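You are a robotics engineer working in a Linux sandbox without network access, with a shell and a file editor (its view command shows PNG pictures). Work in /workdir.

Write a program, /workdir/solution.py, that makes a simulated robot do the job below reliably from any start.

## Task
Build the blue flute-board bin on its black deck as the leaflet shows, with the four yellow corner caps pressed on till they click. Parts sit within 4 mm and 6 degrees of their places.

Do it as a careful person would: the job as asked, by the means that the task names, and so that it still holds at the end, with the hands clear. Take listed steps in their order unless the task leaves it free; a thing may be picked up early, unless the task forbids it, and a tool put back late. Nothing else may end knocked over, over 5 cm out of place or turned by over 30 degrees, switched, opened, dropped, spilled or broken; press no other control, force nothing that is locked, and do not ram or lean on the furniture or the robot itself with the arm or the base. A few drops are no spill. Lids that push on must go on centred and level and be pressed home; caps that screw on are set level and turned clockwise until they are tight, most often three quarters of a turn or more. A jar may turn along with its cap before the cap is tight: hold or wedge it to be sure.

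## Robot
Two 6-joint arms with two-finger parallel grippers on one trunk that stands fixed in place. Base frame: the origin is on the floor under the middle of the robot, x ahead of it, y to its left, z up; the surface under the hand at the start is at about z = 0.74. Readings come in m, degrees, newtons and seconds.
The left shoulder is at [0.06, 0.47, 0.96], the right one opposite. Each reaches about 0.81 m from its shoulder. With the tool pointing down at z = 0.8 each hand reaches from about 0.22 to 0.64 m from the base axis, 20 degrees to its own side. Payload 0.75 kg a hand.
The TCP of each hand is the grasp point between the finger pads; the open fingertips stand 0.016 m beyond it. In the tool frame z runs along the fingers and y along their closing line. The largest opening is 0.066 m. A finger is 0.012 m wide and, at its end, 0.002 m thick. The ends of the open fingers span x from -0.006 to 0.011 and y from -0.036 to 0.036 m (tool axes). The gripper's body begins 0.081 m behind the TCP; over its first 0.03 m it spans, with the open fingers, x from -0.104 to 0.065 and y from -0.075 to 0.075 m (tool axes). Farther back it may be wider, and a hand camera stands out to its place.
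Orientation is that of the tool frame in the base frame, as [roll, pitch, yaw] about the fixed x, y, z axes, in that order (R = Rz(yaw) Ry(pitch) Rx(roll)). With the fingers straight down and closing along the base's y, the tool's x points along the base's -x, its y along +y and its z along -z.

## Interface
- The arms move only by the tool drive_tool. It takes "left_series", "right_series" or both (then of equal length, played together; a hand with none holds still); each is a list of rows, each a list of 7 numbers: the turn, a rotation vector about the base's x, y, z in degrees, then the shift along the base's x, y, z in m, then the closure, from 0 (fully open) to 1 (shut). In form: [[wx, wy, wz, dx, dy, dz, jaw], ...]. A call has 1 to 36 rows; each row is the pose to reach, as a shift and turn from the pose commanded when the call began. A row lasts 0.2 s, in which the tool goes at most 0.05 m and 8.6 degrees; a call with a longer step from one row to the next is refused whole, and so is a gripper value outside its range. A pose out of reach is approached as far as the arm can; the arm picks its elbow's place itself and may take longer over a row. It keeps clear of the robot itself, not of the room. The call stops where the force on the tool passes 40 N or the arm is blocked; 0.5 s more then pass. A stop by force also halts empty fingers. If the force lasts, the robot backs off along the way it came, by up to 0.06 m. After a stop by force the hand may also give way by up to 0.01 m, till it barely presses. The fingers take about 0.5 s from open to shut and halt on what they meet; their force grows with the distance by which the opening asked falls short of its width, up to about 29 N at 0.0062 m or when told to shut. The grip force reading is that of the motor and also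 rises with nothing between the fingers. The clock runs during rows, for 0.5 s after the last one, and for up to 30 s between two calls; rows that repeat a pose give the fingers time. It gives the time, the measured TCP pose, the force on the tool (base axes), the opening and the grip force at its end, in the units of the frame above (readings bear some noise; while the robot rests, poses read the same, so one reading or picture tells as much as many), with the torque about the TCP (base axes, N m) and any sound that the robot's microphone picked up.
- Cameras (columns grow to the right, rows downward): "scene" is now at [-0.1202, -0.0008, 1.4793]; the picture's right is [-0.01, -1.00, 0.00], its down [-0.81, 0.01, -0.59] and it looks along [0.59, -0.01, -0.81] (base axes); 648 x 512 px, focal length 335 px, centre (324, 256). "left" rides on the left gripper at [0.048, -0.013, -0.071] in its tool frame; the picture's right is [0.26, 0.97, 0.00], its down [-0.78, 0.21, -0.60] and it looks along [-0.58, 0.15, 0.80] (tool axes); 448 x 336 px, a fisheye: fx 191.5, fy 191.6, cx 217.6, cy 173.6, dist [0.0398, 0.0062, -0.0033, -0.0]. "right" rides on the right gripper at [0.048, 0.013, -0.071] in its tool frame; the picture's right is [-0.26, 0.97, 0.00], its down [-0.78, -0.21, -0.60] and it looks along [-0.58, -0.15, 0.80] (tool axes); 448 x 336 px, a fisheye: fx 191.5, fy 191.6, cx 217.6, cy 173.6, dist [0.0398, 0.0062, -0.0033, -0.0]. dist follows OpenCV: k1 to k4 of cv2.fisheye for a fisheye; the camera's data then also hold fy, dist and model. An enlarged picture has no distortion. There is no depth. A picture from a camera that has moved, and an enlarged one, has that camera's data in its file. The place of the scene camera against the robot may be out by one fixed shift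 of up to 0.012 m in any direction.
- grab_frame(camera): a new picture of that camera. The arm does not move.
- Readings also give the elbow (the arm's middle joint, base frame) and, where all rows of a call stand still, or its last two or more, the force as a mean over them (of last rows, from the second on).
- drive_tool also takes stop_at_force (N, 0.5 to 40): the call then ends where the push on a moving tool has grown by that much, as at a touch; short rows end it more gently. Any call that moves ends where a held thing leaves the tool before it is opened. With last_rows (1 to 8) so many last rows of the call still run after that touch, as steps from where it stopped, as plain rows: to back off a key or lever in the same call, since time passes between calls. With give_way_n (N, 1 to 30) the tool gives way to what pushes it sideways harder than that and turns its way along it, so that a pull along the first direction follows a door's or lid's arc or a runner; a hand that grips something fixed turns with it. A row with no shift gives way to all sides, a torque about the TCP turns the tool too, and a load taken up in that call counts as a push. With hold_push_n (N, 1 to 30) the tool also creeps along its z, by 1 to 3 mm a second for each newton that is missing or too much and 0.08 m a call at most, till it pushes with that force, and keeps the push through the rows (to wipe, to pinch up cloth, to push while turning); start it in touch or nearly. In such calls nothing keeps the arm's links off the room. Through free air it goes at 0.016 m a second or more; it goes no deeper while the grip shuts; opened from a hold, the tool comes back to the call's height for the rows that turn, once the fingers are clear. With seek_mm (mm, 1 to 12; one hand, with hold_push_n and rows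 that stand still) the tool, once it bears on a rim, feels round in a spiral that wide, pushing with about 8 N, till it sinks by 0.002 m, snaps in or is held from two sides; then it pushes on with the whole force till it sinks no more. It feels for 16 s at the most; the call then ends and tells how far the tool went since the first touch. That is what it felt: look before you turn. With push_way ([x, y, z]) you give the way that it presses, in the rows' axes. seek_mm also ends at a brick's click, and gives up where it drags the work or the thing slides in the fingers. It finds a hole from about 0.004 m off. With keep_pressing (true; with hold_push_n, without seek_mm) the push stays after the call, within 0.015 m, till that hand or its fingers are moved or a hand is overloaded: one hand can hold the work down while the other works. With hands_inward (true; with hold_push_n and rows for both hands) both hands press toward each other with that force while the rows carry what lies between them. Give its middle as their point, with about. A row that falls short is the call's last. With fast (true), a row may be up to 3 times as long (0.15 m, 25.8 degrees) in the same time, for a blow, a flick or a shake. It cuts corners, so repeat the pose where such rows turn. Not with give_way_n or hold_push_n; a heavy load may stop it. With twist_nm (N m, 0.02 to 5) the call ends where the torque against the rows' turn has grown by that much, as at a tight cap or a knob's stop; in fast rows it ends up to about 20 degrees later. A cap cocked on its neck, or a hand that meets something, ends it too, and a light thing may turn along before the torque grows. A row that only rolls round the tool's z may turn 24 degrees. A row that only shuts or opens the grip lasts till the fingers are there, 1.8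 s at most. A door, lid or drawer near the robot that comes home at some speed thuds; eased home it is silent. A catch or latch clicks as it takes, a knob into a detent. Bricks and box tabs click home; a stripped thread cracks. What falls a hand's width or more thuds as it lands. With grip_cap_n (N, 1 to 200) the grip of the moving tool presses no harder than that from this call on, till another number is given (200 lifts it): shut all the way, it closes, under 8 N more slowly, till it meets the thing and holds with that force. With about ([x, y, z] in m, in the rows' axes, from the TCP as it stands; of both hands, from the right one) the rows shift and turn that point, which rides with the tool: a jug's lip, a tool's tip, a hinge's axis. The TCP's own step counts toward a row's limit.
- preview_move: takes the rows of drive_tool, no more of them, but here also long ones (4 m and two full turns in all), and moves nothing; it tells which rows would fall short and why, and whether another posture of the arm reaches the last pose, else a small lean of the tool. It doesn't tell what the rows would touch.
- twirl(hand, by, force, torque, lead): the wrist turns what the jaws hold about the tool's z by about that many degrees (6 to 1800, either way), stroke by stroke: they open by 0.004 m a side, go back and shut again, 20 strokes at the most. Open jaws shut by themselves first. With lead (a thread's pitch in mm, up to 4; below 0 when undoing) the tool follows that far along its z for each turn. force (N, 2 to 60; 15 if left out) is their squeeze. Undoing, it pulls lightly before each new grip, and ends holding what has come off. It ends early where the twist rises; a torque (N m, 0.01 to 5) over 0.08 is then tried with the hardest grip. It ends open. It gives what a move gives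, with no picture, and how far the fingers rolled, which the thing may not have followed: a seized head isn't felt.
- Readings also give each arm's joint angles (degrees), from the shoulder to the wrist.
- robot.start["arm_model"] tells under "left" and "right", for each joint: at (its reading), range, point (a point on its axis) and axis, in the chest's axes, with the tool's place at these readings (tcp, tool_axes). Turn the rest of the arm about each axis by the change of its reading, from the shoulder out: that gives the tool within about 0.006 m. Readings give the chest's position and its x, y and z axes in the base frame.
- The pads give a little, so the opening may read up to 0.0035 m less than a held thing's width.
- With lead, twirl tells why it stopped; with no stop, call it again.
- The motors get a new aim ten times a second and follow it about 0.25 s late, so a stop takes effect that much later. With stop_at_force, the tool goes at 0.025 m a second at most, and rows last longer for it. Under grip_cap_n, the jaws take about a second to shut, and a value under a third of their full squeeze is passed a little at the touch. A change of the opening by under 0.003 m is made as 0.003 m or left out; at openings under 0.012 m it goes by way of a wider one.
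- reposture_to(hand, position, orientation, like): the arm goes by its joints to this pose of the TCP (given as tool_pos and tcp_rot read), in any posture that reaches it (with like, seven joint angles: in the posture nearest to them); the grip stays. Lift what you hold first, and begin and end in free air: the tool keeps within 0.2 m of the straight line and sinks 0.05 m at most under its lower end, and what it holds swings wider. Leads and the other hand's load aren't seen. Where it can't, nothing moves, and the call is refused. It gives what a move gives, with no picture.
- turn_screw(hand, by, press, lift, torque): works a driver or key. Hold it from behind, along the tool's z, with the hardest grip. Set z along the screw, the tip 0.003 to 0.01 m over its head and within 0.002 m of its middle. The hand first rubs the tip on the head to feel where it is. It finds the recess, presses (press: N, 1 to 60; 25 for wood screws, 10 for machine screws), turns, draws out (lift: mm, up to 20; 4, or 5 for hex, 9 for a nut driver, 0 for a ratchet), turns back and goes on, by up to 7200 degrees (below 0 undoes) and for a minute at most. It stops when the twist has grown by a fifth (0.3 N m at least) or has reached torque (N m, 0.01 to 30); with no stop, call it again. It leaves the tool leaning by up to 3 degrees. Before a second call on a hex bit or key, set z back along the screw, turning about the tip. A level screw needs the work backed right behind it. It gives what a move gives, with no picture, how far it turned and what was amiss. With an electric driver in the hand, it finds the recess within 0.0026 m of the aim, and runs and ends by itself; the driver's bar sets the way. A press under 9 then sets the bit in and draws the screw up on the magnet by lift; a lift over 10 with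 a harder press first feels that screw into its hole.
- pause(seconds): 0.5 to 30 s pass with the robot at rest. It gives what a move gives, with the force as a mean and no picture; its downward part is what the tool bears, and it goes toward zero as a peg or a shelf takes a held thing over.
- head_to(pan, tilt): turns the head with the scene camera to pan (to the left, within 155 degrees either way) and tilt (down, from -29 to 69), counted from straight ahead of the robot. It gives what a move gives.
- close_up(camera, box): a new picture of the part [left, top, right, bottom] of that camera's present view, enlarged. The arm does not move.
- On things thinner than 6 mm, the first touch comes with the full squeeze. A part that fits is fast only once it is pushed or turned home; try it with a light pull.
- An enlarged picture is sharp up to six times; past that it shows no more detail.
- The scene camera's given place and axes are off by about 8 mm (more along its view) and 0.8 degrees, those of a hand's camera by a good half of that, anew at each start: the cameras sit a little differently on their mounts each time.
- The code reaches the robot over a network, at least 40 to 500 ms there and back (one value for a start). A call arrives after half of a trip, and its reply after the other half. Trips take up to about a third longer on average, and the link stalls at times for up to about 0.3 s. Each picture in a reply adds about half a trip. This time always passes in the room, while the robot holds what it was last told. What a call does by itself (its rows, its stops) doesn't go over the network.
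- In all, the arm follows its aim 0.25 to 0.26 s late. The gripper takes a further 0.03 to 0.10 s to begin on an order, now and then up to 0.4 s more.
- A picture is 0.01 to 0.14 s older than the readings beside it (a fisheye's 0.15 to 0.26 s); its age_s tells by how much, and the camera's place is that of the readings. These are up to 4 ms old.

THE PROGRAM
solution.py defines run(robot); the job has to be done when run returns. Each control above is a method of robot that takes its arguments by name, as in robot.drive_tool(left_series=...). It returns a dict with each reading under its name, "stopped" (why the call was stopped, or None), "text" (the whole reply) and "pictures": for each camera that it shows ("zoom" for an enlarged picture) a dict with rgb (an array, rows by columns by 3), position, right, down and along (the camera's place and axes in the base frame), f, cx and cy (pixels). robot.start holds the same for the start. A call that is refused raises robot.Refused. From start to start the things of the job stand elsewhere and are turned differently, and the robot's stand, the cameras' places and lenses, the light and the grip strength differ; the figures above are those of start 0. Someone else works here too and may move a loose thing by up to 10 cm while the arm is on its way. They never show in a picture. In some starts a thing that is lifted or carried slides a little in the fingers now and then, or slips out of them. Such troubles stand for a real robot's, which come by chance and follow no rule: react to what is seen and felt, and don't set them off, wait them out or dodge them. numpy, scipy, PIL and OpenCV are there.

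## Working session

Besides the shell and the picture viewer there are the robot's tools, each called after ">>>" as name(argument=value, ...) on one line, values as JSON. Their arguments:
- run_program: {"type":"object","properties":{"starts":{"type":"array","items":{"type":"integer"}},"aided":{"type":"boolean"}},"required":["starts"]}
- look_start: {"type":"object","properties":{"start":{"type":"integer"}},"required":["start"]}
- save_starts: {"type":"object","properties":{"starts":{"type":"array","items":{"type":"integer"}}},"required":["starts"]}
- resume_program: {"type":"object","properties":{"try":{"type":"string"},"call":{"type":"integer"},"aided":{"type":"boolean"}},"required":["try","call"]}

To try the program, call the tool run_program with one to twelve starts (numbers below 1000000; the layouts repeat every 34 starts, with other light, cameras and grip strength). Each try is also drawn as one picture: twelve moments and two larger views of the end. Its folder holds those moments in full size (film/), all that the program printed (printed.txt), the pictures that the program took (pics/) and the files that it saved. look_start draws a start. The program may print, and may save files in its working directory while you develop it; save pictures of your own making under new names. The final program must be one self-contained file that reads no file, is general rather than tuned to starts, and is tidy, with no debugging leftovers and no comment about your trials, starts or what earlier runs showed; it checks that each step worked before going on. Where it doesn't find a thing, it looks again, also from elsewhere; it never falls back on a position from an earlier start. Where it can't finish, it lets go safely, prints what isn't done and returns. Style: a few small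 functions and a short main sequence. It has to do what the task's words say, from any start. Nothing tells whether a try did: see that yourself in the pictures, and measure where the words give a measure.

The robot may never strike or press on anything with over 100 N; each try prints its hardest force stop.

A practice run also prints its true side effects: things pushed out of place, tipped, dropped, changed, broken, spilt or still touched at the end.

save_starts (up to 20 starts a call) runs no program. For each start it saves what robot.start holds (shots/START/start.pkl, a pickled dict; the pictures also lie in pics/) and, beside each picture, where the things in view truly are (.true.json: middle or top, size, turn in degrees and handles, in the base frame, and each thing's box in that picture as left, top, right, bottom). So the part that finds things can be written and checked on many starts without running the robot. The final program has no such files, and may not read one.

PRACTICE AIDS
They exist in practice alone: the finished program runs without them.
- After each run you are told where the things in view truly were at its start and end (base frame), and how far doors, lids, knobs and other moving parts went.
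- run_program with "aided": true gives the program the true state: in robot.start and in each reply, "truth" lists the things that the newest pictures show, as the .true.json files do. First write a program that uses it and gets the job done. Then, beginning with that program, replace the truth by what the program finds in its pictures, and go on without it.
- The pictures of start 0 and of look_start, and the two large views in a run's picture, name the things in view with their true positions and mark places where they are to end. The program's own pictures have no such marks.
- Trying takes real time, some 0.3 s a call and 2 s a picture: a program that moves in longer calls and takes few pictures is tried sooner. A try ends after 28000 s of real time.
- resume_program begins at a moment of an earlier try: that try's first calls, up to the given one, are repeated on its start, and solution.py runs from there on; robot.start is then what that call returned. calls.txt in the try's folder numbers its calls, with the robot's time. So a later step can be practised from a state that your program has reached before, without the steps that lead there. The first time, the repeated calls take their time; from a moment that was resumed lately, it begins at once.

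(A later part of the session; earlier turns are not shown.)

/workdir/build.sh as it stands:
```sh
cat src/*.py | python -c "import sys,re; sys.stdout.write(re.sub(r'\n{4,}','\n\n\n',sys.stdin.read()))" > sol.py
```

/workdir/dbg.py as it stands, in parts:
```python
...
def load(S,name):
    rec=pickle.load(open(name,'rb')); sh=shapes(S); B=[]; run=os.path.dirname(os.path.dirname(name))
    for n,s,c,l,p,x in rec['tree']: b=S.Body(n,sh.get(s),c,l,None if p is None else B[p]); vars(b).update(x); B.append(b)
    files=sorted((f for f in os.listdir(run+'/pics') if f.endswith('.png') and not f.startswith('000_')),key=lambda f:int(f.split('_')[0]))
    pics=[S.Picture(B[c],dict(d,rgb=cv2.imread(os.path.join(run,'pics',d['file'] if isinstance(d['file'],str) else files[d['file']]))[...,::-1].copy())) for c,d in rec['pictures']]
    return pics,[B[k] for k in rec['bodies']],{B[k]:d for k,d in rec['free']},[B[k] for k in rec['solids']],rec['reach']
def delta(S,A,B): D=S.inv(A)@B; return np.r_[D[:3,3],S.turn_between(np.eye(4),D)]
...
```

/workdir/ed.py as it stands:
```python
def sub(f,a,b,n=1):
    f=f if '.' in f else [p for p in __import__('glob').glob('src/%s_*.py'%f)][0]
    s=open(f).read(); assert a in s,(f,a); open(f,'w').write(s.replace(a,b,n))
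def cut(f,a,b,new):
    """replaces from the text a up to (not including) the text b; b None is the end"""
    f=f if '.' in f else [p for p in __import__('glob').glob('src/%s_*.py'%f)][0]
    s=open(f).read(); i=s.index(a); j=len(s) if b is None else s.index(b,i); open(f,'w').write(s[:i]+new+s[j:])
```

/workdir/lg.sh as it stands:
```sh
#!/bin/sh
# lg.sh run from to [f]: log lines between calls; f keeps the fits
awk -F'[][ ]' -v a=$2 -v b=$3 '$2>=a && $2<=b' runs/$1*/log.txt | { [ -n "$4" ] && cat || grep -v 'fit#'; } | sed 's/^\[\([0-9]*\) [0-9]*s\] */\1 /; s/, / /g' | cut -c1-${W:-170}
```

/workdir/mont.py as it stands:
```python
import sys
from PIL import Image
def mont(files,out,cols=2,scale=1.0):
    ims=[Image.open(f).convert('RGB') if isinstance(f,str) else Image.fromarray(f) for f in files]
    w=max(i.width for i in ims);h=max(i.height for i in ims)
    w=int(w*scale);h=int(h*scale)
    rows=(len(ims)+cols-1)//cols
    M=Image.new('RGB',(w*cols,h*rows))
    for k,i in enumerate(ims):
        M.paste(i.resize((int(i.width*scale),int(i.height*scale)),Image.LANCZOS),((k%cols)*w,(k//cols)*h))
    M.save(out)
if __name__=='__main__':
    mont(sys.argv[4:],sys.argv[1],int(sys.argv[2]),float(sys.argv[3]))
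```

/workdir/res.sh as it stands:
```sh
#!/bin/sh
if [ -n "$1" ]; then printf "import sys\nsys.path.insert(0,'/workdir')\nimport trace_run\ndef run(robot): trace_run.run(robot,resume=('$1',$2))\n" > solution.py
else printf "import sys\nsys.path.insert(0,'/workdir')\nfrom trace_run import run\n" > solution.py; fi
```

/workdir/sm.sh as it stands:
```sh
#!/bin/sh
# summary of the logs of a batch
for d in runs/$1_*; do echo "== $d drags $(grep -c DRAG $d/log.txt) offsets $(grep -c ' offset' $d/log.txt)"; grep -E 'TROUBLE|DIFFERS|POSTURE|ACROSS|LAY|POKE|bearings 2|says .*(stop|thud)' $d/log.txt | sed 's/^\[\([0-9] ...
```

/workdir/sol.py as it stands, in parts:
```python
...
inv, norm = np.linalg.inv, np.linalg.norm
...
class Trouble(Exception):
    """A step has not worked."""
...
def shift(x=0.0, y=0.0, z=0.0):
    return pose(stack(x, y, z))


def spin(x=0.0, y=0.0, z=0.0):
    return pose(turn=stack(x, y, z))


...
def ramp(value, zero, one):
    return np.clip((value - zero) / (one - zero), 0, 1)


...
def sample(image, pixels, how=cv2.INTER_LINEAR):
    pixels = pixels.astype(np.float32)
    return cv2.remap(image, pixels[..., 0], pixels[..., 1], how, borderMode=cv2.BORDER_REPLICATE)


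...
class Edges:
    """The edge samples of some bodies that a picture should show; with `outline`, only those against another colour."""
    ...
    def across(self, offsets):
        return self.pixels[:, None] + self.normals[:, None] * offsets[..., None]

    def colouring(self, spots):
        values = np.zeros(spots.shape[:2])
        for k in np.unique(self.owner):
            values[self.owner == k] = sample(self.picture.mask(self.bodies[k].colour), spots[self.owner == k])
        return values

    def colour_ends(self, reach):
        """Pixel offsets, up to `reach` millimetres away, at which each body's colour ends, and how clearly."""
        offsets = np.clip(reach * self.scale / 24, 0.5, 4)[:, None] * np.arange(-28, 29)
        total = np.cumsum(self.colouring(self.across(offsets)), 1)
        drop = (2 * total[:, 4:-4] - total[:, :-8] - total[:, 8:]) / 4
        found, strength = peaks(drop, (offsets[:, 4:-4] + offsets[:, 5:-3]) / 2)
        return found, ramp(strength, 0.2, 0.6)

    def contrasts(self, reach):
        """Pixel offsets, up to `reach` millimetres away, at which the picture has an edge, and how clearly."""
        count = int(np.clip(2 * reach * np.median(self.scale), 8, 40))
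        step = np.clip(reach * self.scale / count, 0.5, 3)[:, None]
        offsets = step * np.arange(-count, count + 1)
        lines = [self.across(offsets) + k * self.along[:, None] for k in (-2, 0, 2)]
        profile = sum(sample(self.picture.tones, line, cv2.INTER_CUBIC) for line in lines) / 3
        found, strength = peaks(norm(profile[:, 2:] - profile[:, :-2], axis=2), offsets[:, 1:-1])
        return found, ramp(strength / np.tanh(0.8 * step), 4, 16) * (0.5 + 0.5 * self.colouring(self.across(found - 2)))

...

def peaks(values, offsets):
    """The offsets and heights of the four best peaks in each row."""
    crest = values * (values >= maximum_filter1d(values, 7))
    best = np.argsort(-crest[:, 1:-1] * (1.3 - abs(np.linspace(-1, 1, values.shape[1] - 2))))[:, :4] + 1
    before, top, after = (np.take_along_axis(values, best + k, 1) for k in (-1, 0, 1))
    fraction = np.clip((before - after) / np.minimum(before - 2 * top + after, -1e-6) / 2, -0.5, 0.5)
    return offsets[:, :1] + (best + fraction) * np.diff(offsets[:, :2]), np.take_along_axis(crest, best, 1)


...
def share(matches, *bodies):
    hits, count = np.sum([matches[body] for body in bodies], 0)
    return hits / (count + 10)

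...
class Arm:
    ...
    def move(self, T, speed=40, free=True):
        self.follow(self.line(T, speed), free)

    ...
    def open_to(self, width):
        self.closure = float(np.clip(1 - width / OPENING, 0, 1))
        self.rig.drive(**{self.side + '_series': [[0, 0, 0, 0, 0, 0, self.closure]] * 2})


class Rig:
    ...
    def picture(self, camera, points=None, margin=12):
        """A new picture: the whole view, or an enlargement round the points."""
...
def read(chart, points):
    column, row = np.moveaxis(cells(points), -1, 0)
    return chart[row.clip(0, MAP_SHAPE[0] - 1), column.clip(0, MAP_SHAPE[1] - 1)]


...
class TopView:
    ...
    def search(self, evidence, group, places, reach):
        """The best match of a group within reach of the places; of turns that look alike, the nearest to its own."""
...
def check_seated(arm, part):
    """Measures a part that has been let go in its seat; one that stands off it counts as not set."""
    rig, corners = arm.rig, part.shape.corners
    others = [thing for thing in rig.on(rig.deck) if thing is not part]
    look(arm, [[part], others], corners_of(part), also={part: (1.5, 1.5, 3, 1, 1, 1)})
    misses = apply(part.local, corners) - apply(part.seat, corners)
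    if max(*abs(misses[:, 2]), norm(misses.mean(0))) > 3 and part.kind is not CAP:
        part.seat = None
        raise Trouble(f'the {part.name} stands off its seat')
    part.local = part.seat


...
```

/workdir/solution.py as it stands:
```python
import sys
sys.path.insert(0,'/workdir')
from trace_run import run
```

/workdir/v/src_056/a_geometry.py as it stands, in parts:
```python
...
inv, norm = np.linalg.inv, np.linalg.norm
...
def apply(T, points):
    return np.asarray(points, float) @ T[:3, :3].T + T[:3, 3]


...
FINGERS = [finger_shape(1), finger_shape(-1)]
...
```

View /workdir/v/m.png

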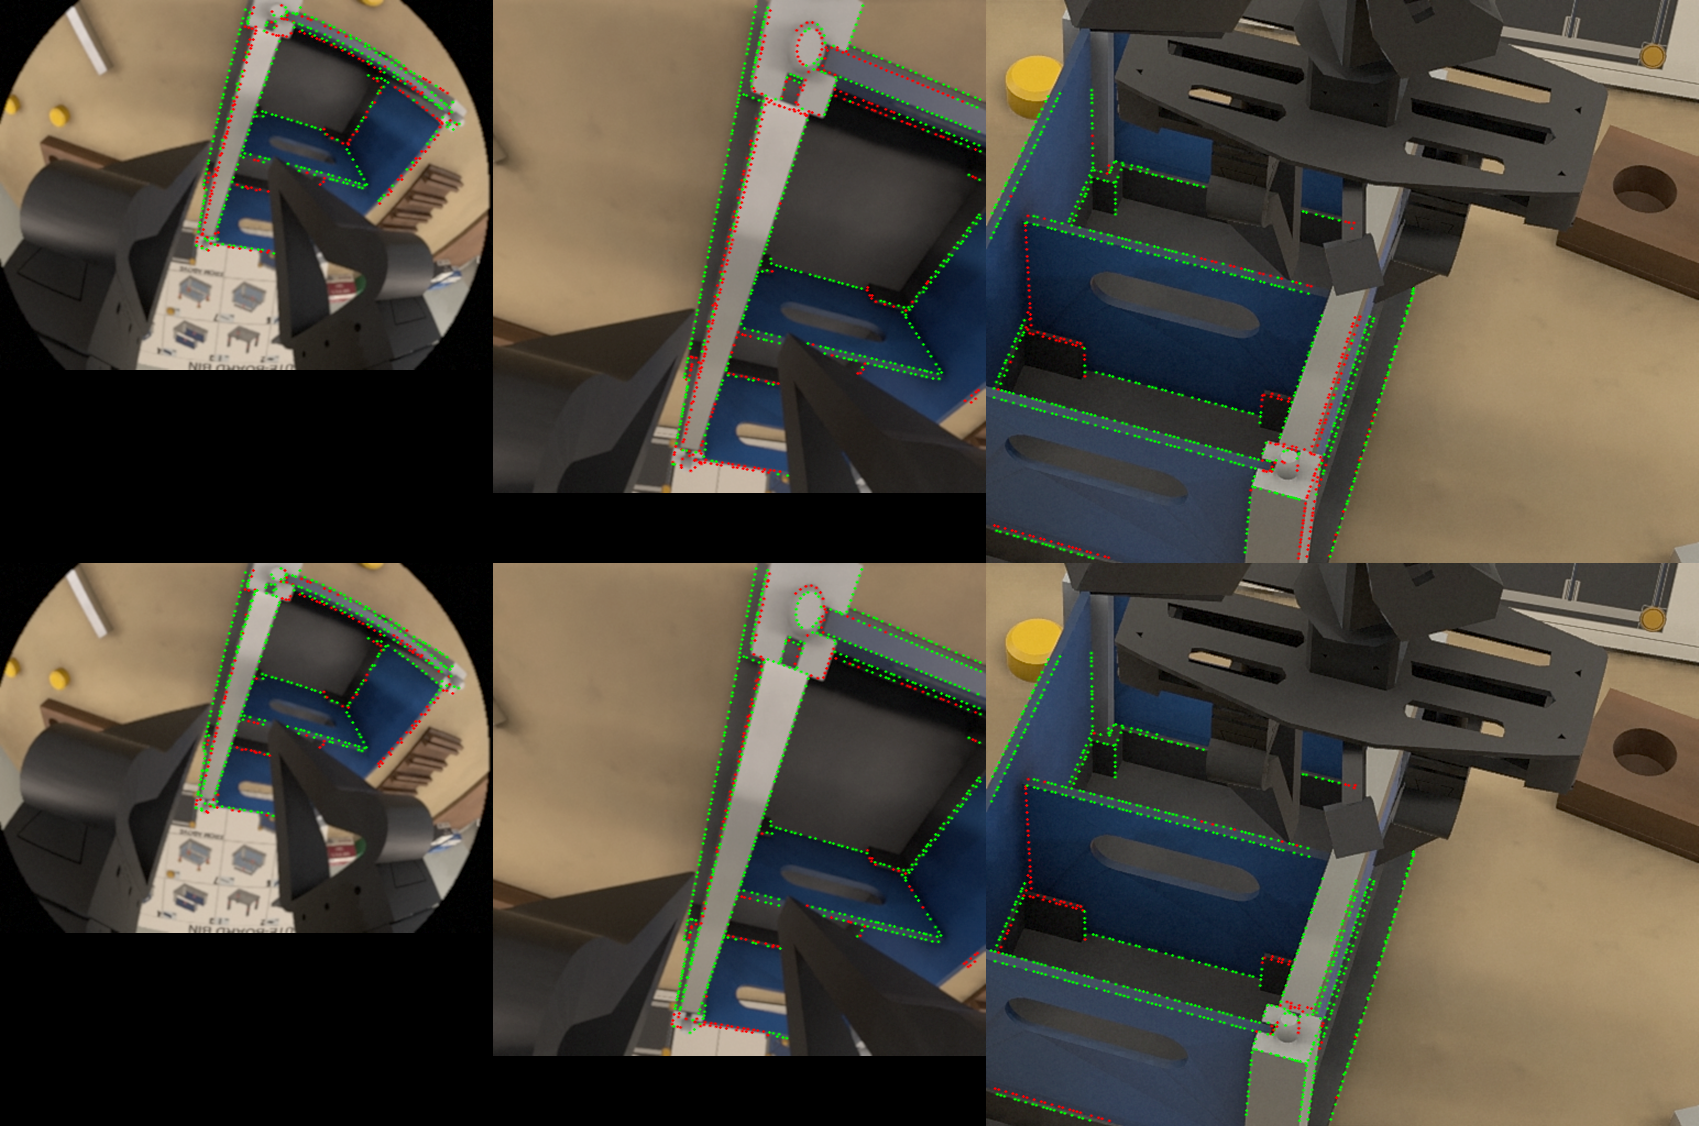

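```bash
cd /workdir; python - <<'E'
import json
for s in (26,25,0): print([t['size'] for t in json.load(open('/workdir/shots/%d/pics/000_scene.true.json'%s))['things'] if 'chann' in t['name']])
E
cat > t38.py <<'E'
"""refits the recorded seat checks with a variant of the edge finder"""
import os,sys
os.environ['OMP_NUM_THREADS']=os.environ['OPENBLAS_NUM_THREADS']='1'
import glob,re,numpy as np,cv2,sol as S,dbg
cv2.setNumThreads(1)
np.set_printoptions(precision=1,suppress=True,linewidth=200)
def cases(pats,kinds):
    for f in sorted(sum((glob.glob('runs/%s*/log.txt'%p) for p in pats),[])):
        for l in open(f):
            m=re.search(r'INSERT (.*) \(',l)
            if m: k=m.group(1)
            m=re.search(r'fit#(\d+)',l)
            if m: n=int(m.group(1))
            if ' seated ' in l and k in kinds: yield f[:-7]+'ov/%03d.pkl'%n,k
def variant(power):
    def contrasts(self, reach):
        count = int(np.clip(2 * reach * np.median(self.scale), 8, 40))
        step = np.clip(reach * self.scale / count, 0.5, 3)[:, None]
        offsets = step * np.arange(-count, count + 1)
        lines = [self.across(offsets) + k * self.along[:, None] for k in (-2, 0, 2)]
        profile = sum(S.sample(self.picture.tones, line, cv2.INTER_CUBIC) for line in lines) / 3
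        soft=S.norm(profile[:, 2:] - profile[:, :-2], axis=2); lin=np.maximum(profile,1)**power
        found, _ = S.peaks(S.norm(lin[:, 2:] - lin[:, :-2], axis=2), offsets[:, 1:-1])
        index=np.clip(np.int32((found-offsets[:,1:2])/step+.5),0,soft.shape[1]-1)
        strength=np.take_along_axis(soft,index,1)*(_>0)
        return found, S.ramp(strength / np.tanh(0.8 * step), 4, 16) * (0.5 + 0.5 * self.colouring(self.across(found - 2)))
    S.Edges.contrasts=contrasts
if __name__=='__main__':
  for power in map(float,sys.argv[1:]):
    if power: variant(power)
    D={}
    for p,k in cases(['058','055','053_start72','053_start86'],('channel','divider','post')):
        P,B,F,So,R=dbg.load(S,p); part=B[0]; b=part.local; r=S.fit(P,B,F,So,R)
        D.setdefault(k+(' 26' if '058_start26' in p else ''),[]).append([*dbg.delta(S,b,part.local),10*S.share(r,part),10*S.share(r,*B)])
    print('power',power)
    for k,v in sorted(D.items()): v=np.array(v); print('  ',k,len(v),'mean',v.mean(0),'sd',v.std(0),flush=True)
E
(timeout 570 python t38.py 0 2 > v/o0.txt 2>&1 & timeout 570 python t38.py 3 4.4 > v/o1.txt 2>&1; wait); cat v/o0.txt v/o1.txt
```

```text
[[0.178, 0.012, 0.016], [0.178, 0.012, 0.016]]
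[[0.178, 0.012, 0.016], [0.178, 0.012, 0.016]]
[[0.178, 0.012, 0.016], [0.178, 0.012, 0.016]]
power 0.0
   channel 14 mean [ 0.1 -0.1  0.6 -0.  -0.1  0.   8.3  8. ] sd [1.7 0.5 0.8 0.6 0.2 0.1 0.6 0.4]
   channel 26 9 mean [ 0.   0.5  4.8 -0.1  0.1 -0.1  8.3  8.1] sd [0.9 0.7 1.6 0.4 0.2 0.1 0.6 0.3]
   divider 7 mean [ 0.4  0.   0.5 -0.1 -0.  -0.   8.3  8.1] sd [1.1 0.3 0.5 0.5 0.1 0.1 0.9 0.4]
   divider 26 1 mean [-1.6 -0.   0.  -2.5  0.   0.1  8.3  7.8] sd [0. 0. 0. 0. 0. 0. 0. 0.]
   post 28 mean [-0.2 -0.2  0.6 -0.1  0.  -0.1  8.4  8.6] sd [0.3 0.2 0.5 0.2 0.2 0.3 0.6 0.4]
   post 26 4 mean [-0.2 -0.1  0.6 -0.1 -0.1  0.3  7.9  7.9] sd [0.1 0.3 0.4 0.3 0.2 0.3 0.4 0.3]
power 2.0
   channel 14 mean [ 0.1 -0.   0.2 -0.   0.   0.   8.4  8.1] sd [1.6 0.4 0.6 0.5 0.2 0.1 0.5 0.3]
   channel 26 9 mean [ 0.1  0.4  2.9 -0.1  0.2 -0.1  8.5  8.3] sd [0.9 0.5 1.  0.4 0.3 0.1 0.5 0.4]
   divider 7 mean [ 0.5 -0.   0.1 -0.1 -0.  -0.   8.5  8. ] sd [1.1 0.2 0.3 0.5 0.1 0.1 0.6 0.2]
   divider 26 1 mean [-0.4  0.1 -0.4 -0.   0.1  0.1  5.   7.3] sd [0. 0. 0. 0. 0. 0. 0. 0.]
   post 28 mean [-0.1 -0.1  0.4 -0.1  0.1 -0.1  8.4  8.6] sd [0.3 0.2 0.5 0.2 0.2 0.3 0.6 0.3]
   post 26 4 mean [-0.1 -0.1  0.4 -0.1 -0.1  0.3  8.   8.1] sd [0.1 0.3 0.4 0.2 0.1 0.3 0.4 0.4]
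power 3.0
   channel 14 mean [ 0.  -0.  -0.2 -0.   0.   0.   8.4  8. ] sd [1.6 0.4 0.4 0.5 0.3 0.1 0.4 0.3]
   channel 26 9 mean [ 0.1  0.3  1.3 -0.2  0.1 -0.1  8.8  8.3] sd [0.9 0.4 0.4 0.3 0.4 0.1 0.5 0.3]
   divider 7 mean [ 0.4 -0.  -0.2 -0.   0.  -0.   8.4  7.9] sd [1.1 0.1 0.3 0.5 0.1 0.1 0.6 0.2]
   divider 26 1 mean [-0.4  0.1 -0.5 -0.1  0.1  0.1  5.   7.3] sd [0. 0. 0. 0. 0. 0. 0. 0.]
   post 28 mean [-0.1 -0.1  0.2 -0.1  0.  -0.1  8.4  8.6] sd [0.2 0.1 0.4 0.1 0.1 0.3 0.6 0.3]
   post 26 4 mean [-0.  -0.   0.2 -0.  -0.1  0.3  8.   8.1] sd [0.1 0.2 0.3 0.1 0.1 0.3 0.4 0.4]
power 4.4
   channel 14 mean [ 0.  -0.  -0.6 -0.   0.   0.   8.4  7.8] sd [1.5 0.4 0.3 0.5 0.2 0.1 0.3 0.3]
   channel 26 9 mean [ 0.2  0.2 -0.3 -0.2 -0.1 -0.1  8.8  8.1] sd [0.8 0.4 0.3 0.3 0.2 0.1 0.5 0.4]
   divider 7 mean [ 0.5 -0.  -0.7 -0.   0.  -0.   8.3  7.7] sd [1.1 0.2 0.5 0.6 0.1 0.1 0.6 0.2]
   divider 26 1 mean [-0.4  0.  -0.7 -0.2  0.1  0.1  4.9  7. ] sd [0. 0. 0. 0. 0. 0. 0. 0.]
   post 28 mean [ 0.   0.  -0.1 -0.   0.  -0.1  8.4  8.4] sd [0.2 0.2 0.5 0.1 0.1 0.3 0.6 0.3]
   post 26 4 mean [ 0.   0.1 -0.1  0.  -0.   0.3  8.   7.9] sd [0.1 0.2 0.2 0.1 0.1 0.3 0.5 0.3]
```

```bash
cd /workdir; cat > t39.py <<'E'
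from t38 import *
from scipy.ndimage import maximum_filter1d
def peaks(values, offsets, heights):
    crest = heights * (values >= maximum_filter1d(values, 7))
    best = np.argsort(-crest[:, 1:-1] * (1.3 - abs(np.linspace(-1, 1, values.shape[1] - 2))))[:, :4] + 1
    before, top, after = (np.take_along_axis(values, best + k, 1) for k in (-1, 0, 1))
    fraction = np.clip((before - after) / np.minimum(before - 2 * top + after, -1e-6) / 2, -0.5, 0.5)
    return offsets[:, :1] + (best + fraction) * np.diff(offsets[:, :2]), np.take_along_axis(crest, best, 1)
def hybrid(power,linear):
    def contrasts(self, reach):
        count = int(np.clip(2 * reach * np.median(self.scale), 8, 40))
        step = np.clip(reach * self.scale / count, 0.5, 3)[:, None]
        offsets = step * np.arange(-count, count + 1)
        lines = [self.across(offsets) + k * self.along[:, None] for k in (-2, 0, 2)]
        p=self.picture
        if linear:
            if not hasattr(p,'light'): p.light=cv2.GaussianBlur((p.rgb.astype(np.float32)+4)**(power/2),(0,0),.7)
            lin=np.maximum(sum(S.sample(p.light, line, cv2.INTER_CUBIC) for line in lines) / 3,1); profile=10*lin**(1/power)
        else:
            profile = sum(S.sample(p.tones, line, cv2.INTER_CUBIC) for line in lines) / 3; lin=np.maximum(profile,1)**power
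        a,b=(S.norm(v[:, 2:] - v[:, :-2], axis=2) for v in (lin,profile))
        found, strength = peaks(a, offsets[:, 1:-1], b)
        return found, S.ramp(strength / np.tanh(0.8 * step), 4, 16) * (0.5 + 0.5 * self.colouring(self.across(found - 2)))
    S.Edges.contrasts=contrasts
rng=np.random.default_rng(0); ALL=[]
for f in sorted(glob.glob('runs/05[2358]*/log.txt')):
    n=[int(m) for m in re.findall(r'fit#(\d+)',open(f).read())]; ALL+=[f[:-7]+'ov/%03d.pkl'%k for k in rng.choice(n,5)]
for a in sys.argv[1:]:
    hybrid(float(a.rstrip('l')),a.endswith('l')); D={}
    for p,k in cases(['058','055'],('channel','divider','cap')):
        P,B,F,So,R=dbg.load(S,p); part=B[0]; b=part.local; r=S.fit(P,B,F,So,R)
        D.setdefault(k+(' 26' if '058_start26' in p and k=='channel' else ''),[]).append([*dbg.delta(S,b,part.local)[1:4],100*S.share(r,part),100*S.share(r,*B)])
    sh=[]
    for p in ALL:
        P,B,F,So,R=dbg.load(S,p); r=S.fit(P,B,F,So,R); sh.append([100*S.share(r,B[0]),100*S.share(r,*B)])
    print('variant',a,'general',np.mean(sh,0),'p10',np.percentile(sh,10,axis=0))
    for k,v in sorted(D.items()): v=np.array(v); print('  ',k,len(v),'mean',v.mean(0),'sd',v.std(0)[:3],flush=True)
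E
(timeout 570 python t39.py 1 3 3.6 > v/o0.txt 2>&1 & timeout 570 python t39.py 2.5l 3l 3.6l > v/o1.txt 2>&1; wait); cat v/o0.txt v/o1.txt
```

```text
variant 1 general [60.  77.6] p10 [ 0. 60.]
   cap 20 mean [-0.   0.5 -0.  83.2 84.8] sd [0.4 0.4 0.2]
   channel 10 mean [-0.1  0.8 -0.1 81.3 80.1] sd [0.6 0.9 0.4]
   channel 26 9 mean [ 0.5  4.8 -0.1 82.6 81.3] sd [0.7 1.6 0.4]
   divider 6 mean [ 0.1  0.4 -0.5 84.1 81.4] sd [0.2 0.5 1.1]
variant 3 general [60.1 78.6] p10 [ 0.  61.5]
   cap 20 mean [ 0.   0.5 -0.  88.7 85.7] sd [0.4 0.3 0.2]
   channel 10 mean [-0.  -0.1 -0.1 82.6 80.6] sd [0.4 0.5 0.3]
   channel 26 9 mean [ 0.3  1.3 -0.2 87.6 83. ] sd [0.4 0.4 0.3]
   divider 6 mean [ 0.  -0.2 -0.4 83.9 79.8] sd [0.1 0.3 1.1]
variant 3.6 general [59.6 78.1] p10 [ 0.  62.4]
   cap 20 mean [ 0.   0.5 -0.  88.5 84.9] sd [0.4 0.2 0.2]
   channel 10 mean [ 0.  -0.2 -0.1 83.  79.9] sd [0.4 0.4 0.4]
   channel 26 9 mean [ 0.2  0.7 -0.2 88.3 82.4] sd [0.4 0.4 0.3]
   divider 6 mean [ 0.  -0.4 -0.4 83.3 79. ] sd [0.1 0.3 1.2]
variant 2.5l general [60.4 78.7] p10 [ 0.  61.7]
   cap 20 mean [-0.   0.5 -0.  88.5 86. ] sd [0.4 0.3 0.2]
   channel 10 mean [-0.1  0.4 -0.1 82.9 80.8] sd [0.5 0.6 0.3]
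   channel 26 9 mean [ 0.4  2.8 -0.1 85.9 83.3] sd [0.5 0.9 0.4]
   divider 6 mean [ 0.   0.1 -0.5 84.9 81. ] sd [0.1 0.3 1.1]
variant 3l general [60.3 78.6] p10 [ 0.  61.8]
   cap 20 mean [-0.   0.5 -0.  88.7 85.7] sd [0.4 0.3 0.2]
   channel 10 mean [-0.   0.3 -0.1 82.9 80.5] sd [0.5 0.5 0.3]
   channel 26 9 mean [ 0.3  2.1 -0.1 87.1 83.3] sd [0.5 0.6 0.4]
   divider 6 mean [ 0.   0.1 -0.4 84.5 80.6] sd [0.1 0.3 1.1]
variant 3.6l general [60.2 78.3] p10 [ 0.  61.6]
   cap 20 mean [-0.   0.5 -0.  88.6 85.2] sd [0.4 0.3 0.2]
   channel 10 mean [ 0.   0.1  0.1 82.5 79.6] sd [0.4 0.5 0.5]
   channel 26 9 mean [ 0.3  1.3 -0.1 87.5 82.7] sd [0.4 0.5 0.4]
   divider 6 mean [ 0.  -0.  -0.4 83.8 80.2] sd [0.1 0.3 1.1]
```

```bash
cd /workdir; cat > e.py <<'E'
from ed import *
sub('b',"found, strength = peaks(drop, (offsets[:, 4:-4] + offsets[:, 5:-3]) / 2)","found, strength = peaks(drop, drop, (offsets[:, 4:-4] + offsets[:, 5:-3]) / 2)")
sub('b','''        """Pixel offsets, up to `reach` millimetres away, at which the picture has an edge, and how clearly."""
''','''        """Pixel offsets, up to `reach` millimetres away, at which the picture has an edge, and how clearly.

        Edges are placed by the cube of the tones, which goes about as the light does; else bright things would swell.
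        """
''')
sub('b','''        found, strength = peaks(norm(profile[:, 2:] - profile[:, :-2], axis=2), offsets[:, 1:-1])
''','''        steps = (norm(values[:, 2:] - values[:, :-2], axis=2) for values in (profile ** 3, profile))
        found, strength = peaks(*steps, offsets[:, 1:-1])
''')
sub('b','''def peaks(values, offsets):
    """The offsets and heights of the four best peaks in each row."""
    crest = values * (values''','''def peaks(values, strengths, offsets):
    """The offsets and strengths of the four strongest peaks in each row of values."""
    crest = strengths * (values''')
sub('h',"norm(misses.mean(0))) > 3 and","norm(misses.mean(0))) > 3.3 and")
E
python e.py; sh build.sh; awk 'length>120' sol.py; n=$(grep TROUBLE runs/058_start24/log.txt | head -1 | sed 's/^\[\([0-9]*\).*/\1/'); W=200 ./lg.sh 058_start24 $((n-22)) $((n+25)) f | grep -v 'ra=' | cut -c1-190; N=6 ./sm.sh 058 | grep -v 'stands off'
```

```text
760 fit#451 1.1s ch=0.81 de=0.69 di=0.88 wa=0.91 wa=0.24 wa=0.43 wa=0.81 po=0.76 po=0.86 po=0.53 po=0.29 | grip[0.1 0.2 -0.5 0.2 -0.9 0.2] post[0.0 0.0 0.0 0.1 -1.0 -0.0]
760 offset [-1.8 0.4 -1.0 0.0 0.4 0.1] grip [-1.9 0.9 -0.1] lean [-1.0 0.2] Fz 8.5
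765 fit#452 0.4s ch=0.82 de=0.70 di=0.85 wa=0.78 wa=0.23 wa=0.45 wa=0.90 po=0.81 po=0.84 po=0.47 po=0.37 | hand[-0.8 0.3 -0.3 0.2 0.1 -0.4] post[-0.0 -0.0 0.1 0.1 -0.8 0.0] channel[-2.2 -0.0
765 seated [-2.2 -0.0 -0.3 -0.0 0.2 0.2] truly [-1.9 0.0 0.0]
768 SURVEY
771 TAKE right channel (612,-31,-82) lean 20 head 98 tilt 26 cost 8.7
778 fit#458 0.5s ch=0.85 di=0.87 wa=0.88 wa=0.77 de=0.72 po=0.82 po=0.88 ch=0.87 | hand[-0.7 0.1 -0.1 0.3 0.0 0.1]
782 fit#473 0.8s ch=0.57 di=0.86 wa=0.88 wa=0.75 de=0.71 po=0.82 po=0.89 ch=0.86 | hand[1.2 -1.9 2.1 0.1 -0.1 0.2] channel[1.2 1.8 0.0 0.0 -0.0 1.1]
782 fit#474 0.5s ch=0.66 di=0.86 wa=0.88 wa=0.73 de=0.72 po=0.82 po=0.89 ch=0.86 | hand[2.1 -2.2 2.0 -0.2 0.2 0.2] channel[5.2 1.9 -0.0 0.0 0.0 1.2]
782 TROUBLE the channel has slid
787 SURVEY
791 POSTURE channel (628,-121,-82) 12 True shown
791 TAKE right channel (628,-121,-82) lean 10 head 98 tilt 18 cost 5.4
798 fit#530 1.0s ch=0.83 di=0.83 wa=0.87 wa=0.73 de=0.72 st=0.82 po=0.82 po=0.82 ca=0.49 ch=0.84 | hand[0.2 -0.3 0.9 -0.0 -0.1 0.2] post[-0.1 -0.0 -0.0 0.2 -1.0 0.0]
805 fit#545 0.5s ch=0.79 di=0.86 wa=0.87 wa=0.69 de=0.71 st=0.82 po=0.80 po=0.79 ca=0.57 ch=0.89 | hand[-0.2 1.2 -1.2 0.9 0.2 1.1] channel[0.7 0.1 -0.0 -0.0 0.0 0.1] post[-0.1 -0.0 -0.0 0.2 
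== runs/058_start24 drags 4 offsets 84
738 bearings 2 0.73 1136
782 TROUBLE the channel has slid
791 POSTURE channel (628,-121,-82) 12 True shown
== runs/058_start25 drags 5 offsets 106
663 bearings 2 0.57 312
== runs/058_start26 drags 1 offsets 130
307 bearings 2 0.66 788
376 bearings 2 0.63 839
465 bearings 2 0.72 1113
528 bearings 2 0.57 383
687 DIFFERS ['channel(393,75,178) e[0.0 -0.0 5.0] a-0 tilt0']
== runs/058_start28 drags 5 offsets 84
14 DIFFERS ['cap(659,-118,54) e[-77.0 -229.0 -0.0] a-0 tilt0']
19 bearings 2 0.83 934
26 bearings 2 0.83 1537
33 POSTURE cap (639,-113,-15) 30 True shown
623 bearings 2 0.61 405
```

```bash
cd /workdir; for f in runs/0[345]*/log.txt; do grep -H -B30 'TROUBLE.*left the tool' $f | grep -E 'TAKE|INSERT|ACROSS|LAY|left the tool' | grep -v says | tail -2 | sed 's/runs.//; s/.log.txt.//; s/ [0-9]*s\]//; s/the .* arm has stopped: stopped//; s/; the comm.*//; s/joints.*//' | cut -c1-100; done; ls -d runs/0[345]*_start* | wc -l
```

```text
045_start6[835 TAKE left channel (285,-16,180) lean 10 head 180 tilt 0 cost 2.0
045_start6[857 TROUBLE  in row 7 (left hand): the held thing left the tool
046_start6[1043 TAKE left channel (659,455,-60) lean 20 head -60 tilt 0 cost 0.0
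046_start6[1066 TROUBLE  in row 7 (left hand): the held thing left the tool
053_start72[660 TAKE left channel (317,-127,-29) lean 30 head -29 tilt 0 cost 1.6
053_start72[681 TROUBLE  in row 7 (left hand): the held thing left the tool
84
```

```bash
cd /workdir; W=230 ./lg.sh 053_start72 660 690 f | grep -v 'ra=' | sed 's/ [a-z][a-z]=0\.[0-9]*\( [a-z][a-z]=0\.[0-9]*\)\{3,\}/ ../'; cd runs; python ../mont.py ../v/m.png 4 0.7 056_start25/pics/842_zoom.png 056_start25/pics/843_zoom.png 056_start25/pics/849_zoom.png 056_start25/pics/850_zoom.png 056_start26/pics/924_zoom.png 056_start26/pics/925_zoom.png 056_start26/pics/930_zoom.png 056_start26/pics/931_zoom.png
```

```text
660 TAKE left channel (317,-127,-29) lean 30 head -29 tilt 0 cost 1.6
667 fit#369 0.4s .. | hand[2.4 -0.3 1.1 -0.0 -0.5 -0.0] cap[-0.8 0.5 -0.0 0.0 -0.0 0.0]
671 fit#384 0.3s .. | hand[-0.2 1.1 -1.5 -0.1 0.1 -0.3] stand[0.7 1.0 -0.0 0.0 0.0 0.1] channel[-0.3 -1.0 0.0 0.0 0.0 0.4]
675 fit#399 0.2s .. | hand[1.0 0.2 -1.0 0.0 0.2 0.0] stand[0.6 1.0 -0.0 -0.0 0.0 0.2]
681 says ['stopped in row 7 (left hand): the held thing left the tool; the commanded pose is now the measured one']
681 TROUBLE the left arm has stopped: stopped in row 7 (left hand): the held thing left the tool; the commanded pose is now the measured one
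687 SURVEY
```

View /workdir/v/m.png

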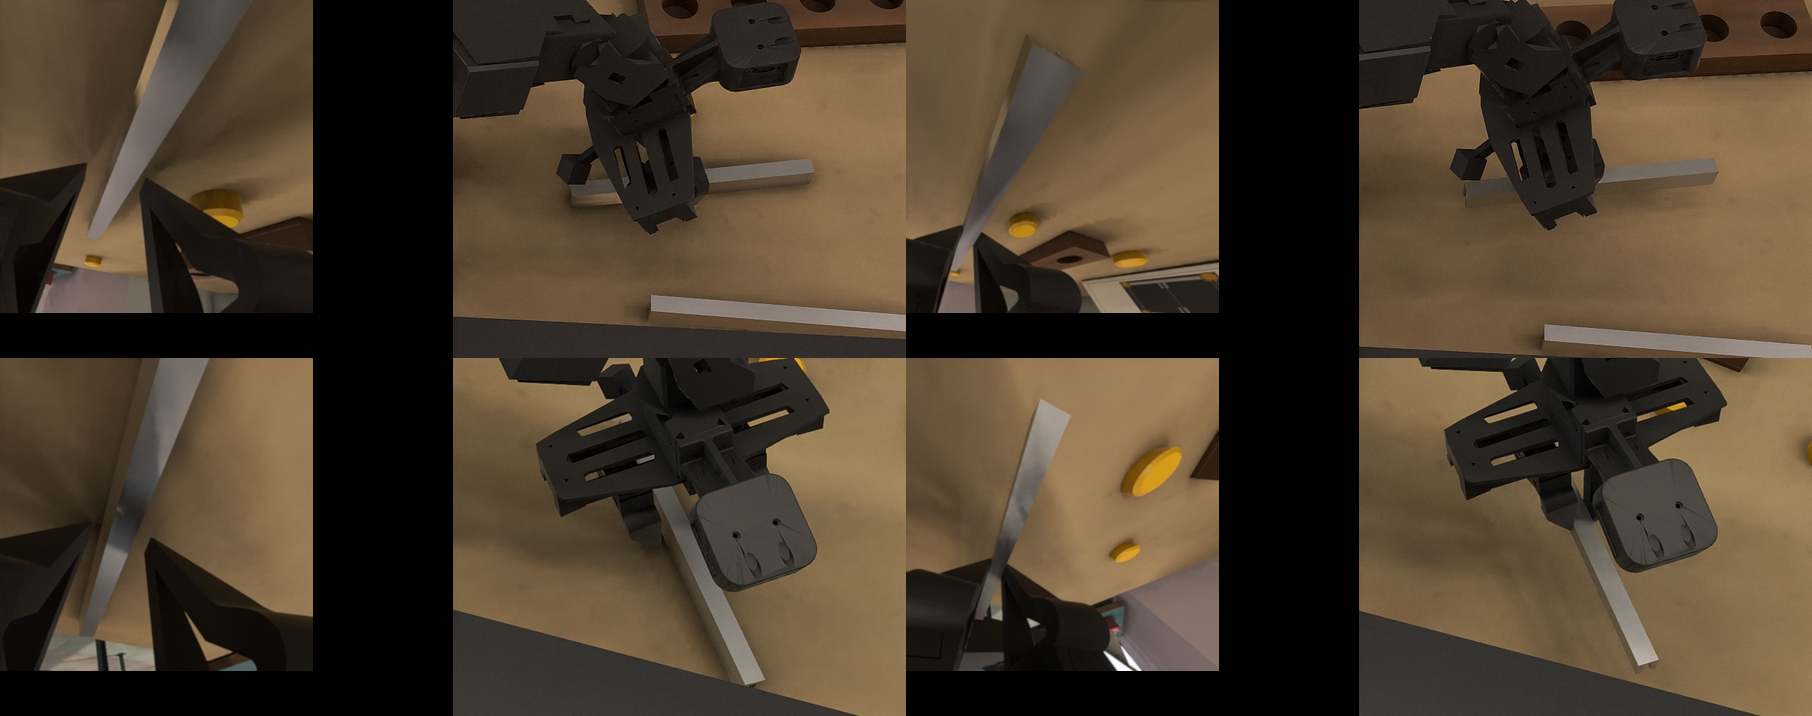

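```bash
cd /workdir; cat > an9.py <<'E'
"""depth of the fingertips below the top of a held channel, over time"""
import glob,re,sys,pickle,numpy as np,sol as S
np.set_printoptions(precision=1,suppress=True,linewidth=200)
tip=S.FINGERS[0].corners; tip=tip[tip[:,2]>tip[:,2].max()-.5]
if len(sys.argv)<2: print(tip); sys.exit()
def depth(p):
    rec=pickle.load(open(p,'rb')); t=rec['tree']
    for n,s,c,l,par,x in t:
        if n=='channel' and par is not None and t[par][0]=='grip':
            q=S.apply(S.inv(t[par][3]@l),tip); return 16-q[:,2].min(),16-q[:,2].max(),q[:,0].mean()
rows=[]
for f in sorted(sum((glob.glob('runs/%s*/log.txt'%p) for p in sys.argv[1:]),[])):
    cur=None
    for l in open(f):
        m=re.search(r'TAKE (\w+) channel (\S+) lean (\d+) head \S+ tilt (\S+)',l)
        if m: cur=[f[5:16],m.group(1)[0],m.group(3),m.group(4),[]]; rows.append(cur)
        elif re.search('TAKE|DRAG|press|SURVEY',l): cur=None
        m=re.search(r'fit#(\d+)',l)
        if m and cur:
            d=depth(f[:-7]+'ov/%03d.pkl'%int(m.group(1)))
            if d: cur[4].append(d[:2])
for h in 'lr':
    v=np.array([[r[4][0][0],r[4][1][0],r[4][-1][0],r[4][-1][1],int(r[2])] for r in rows if r[1]==h and len(r[4])>3]); print(h,len(v),v.mean(0),v.std(0),v.min(0))
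for r in sorted((r for r in rows if len(r[4])>3),key=lambda r:r[4][-1][0])[:6]: print(r[:4],np.array(r[4])[:,0][:14])
E
python an9.py; python an9.py 049 05; grep -n -B1 -A8 '^FINGERS\|^def finger' src/a_geometry.py
```

```text
[[-2.4  0.1 16.2]
 [-2.4  1.8 16.2]
 [ 7.4  0.1 16.2]
 [ 7.4  1.8 16.2]]
l 26 [12.5 12.4 12.4  9.7 16.5] [ 2.1  1.9  2.2  2.9 11.4] [7.4 8.2 7.5 3.  0. ]
r 40 [12.8 13.1 13.1 10.  19. ] [ 1.3  0.8  0.9  2.1 12.2] [ 8.  10.4 10.7  4.4  0. ]
['058_start26', 'l', '20', '0'] [12.8  9.2  9.2  9.2  9.2  9.2  8.6  8.7  8.9  8.6  9.9  9.   9.1 10.3]
['058_start26', 'l', '30', '0'] [13.3  8.2  8.2  8.2  8.2  8.2  7.6  7.9]
['058_start26', 'l', '10', '0'] [13.3 10.3 10.3 10.3 10.3 10.3  9.7  9.7  9.8  9.8 10. ]
['058_start26', 'l', '10', '0'] [14.  11.6 11.6 11.6 11.6 11.6 10.4 10.7 10.7 10.5]
['049_start40', 'l', '10', '-12'] [ 9.5 11.  11.  11.  11.  11.  10.6 10.6]
['050_start51', 'r', '40', '18'] [ 8.  10.4 10.4 10.4 10.4 10.4 10.8 10.7 10.7 10.7]
192-
193:def finger_shape(side):
194-    tip = np.vstack([box((-2.4, 7.4), (0.1, 1.8), (16.2,)), box((-19.1, 16.6), (4.75, 22.3), (-30,))])
195-    root = np.vstack([box((-19.5, 18), (4.5, 23), (-29,)), box((-27, 29), (4, 28), (-40, -54))])
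196-    slide = box((-27, 22), (4, 28), (-54, -70))
197-    return Shape([tip * [1, side, 1]], bulk=[root * [1, side, 1], slide * [1, side, 1]], step=1)
198-
199-
200:FINGERS = [finger_shape(1), finger_shape(-1)]
201-GRIPPER = Shape(bulk=[box((-40, 28), (-78, 78), (-97, -68)), box((-45, 30), (-30, 30), (-215, -97)),
202-                      box((-128, -45), (-25, 25), (-136, -90))])
203-HAND_CAMERA = Shape(bulk=[box((-12, 12), (-12, 12), (-22, 0))])
204-PLATFORM = Shape(bulk=[box((-300, 180), (-620, 620), (786, 831))])
205-LINK = Shape(bulk=[box((-38, 38), (-38, 38), (-25, 325))])
206-
207-
208-class Body:
```

```bash
cd /workdir; cat > v/drop_hook.py <<'E'
rng=np.random.default_rng(int(time.time()*1000)%100000); i0=S.insert; n={}
def insert(arm,part,seat):
    k=part.kind.name; n[k]=n.get(k,0)+1
    if (k=='channel' and n[k] in (1,3)) or (k=='cap' and n[k]==2):
        log('HOOK drop')
        arm.move(S.shift(z=rng.uniform(10,45))@part.T@S.spin(x=rng.uniform(-25,25))@S.inv(part.T)@arm.hand.T)
        arm.open_to(part.kind.width+8); arm.open_to(0); raise S.Trouble('hook drop')
    i0(arm,part,seat)
S.insert=insert
E
cp v/drop_hook.py v/HOOK.py; ./res.sh
```

```text
(no output)
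```

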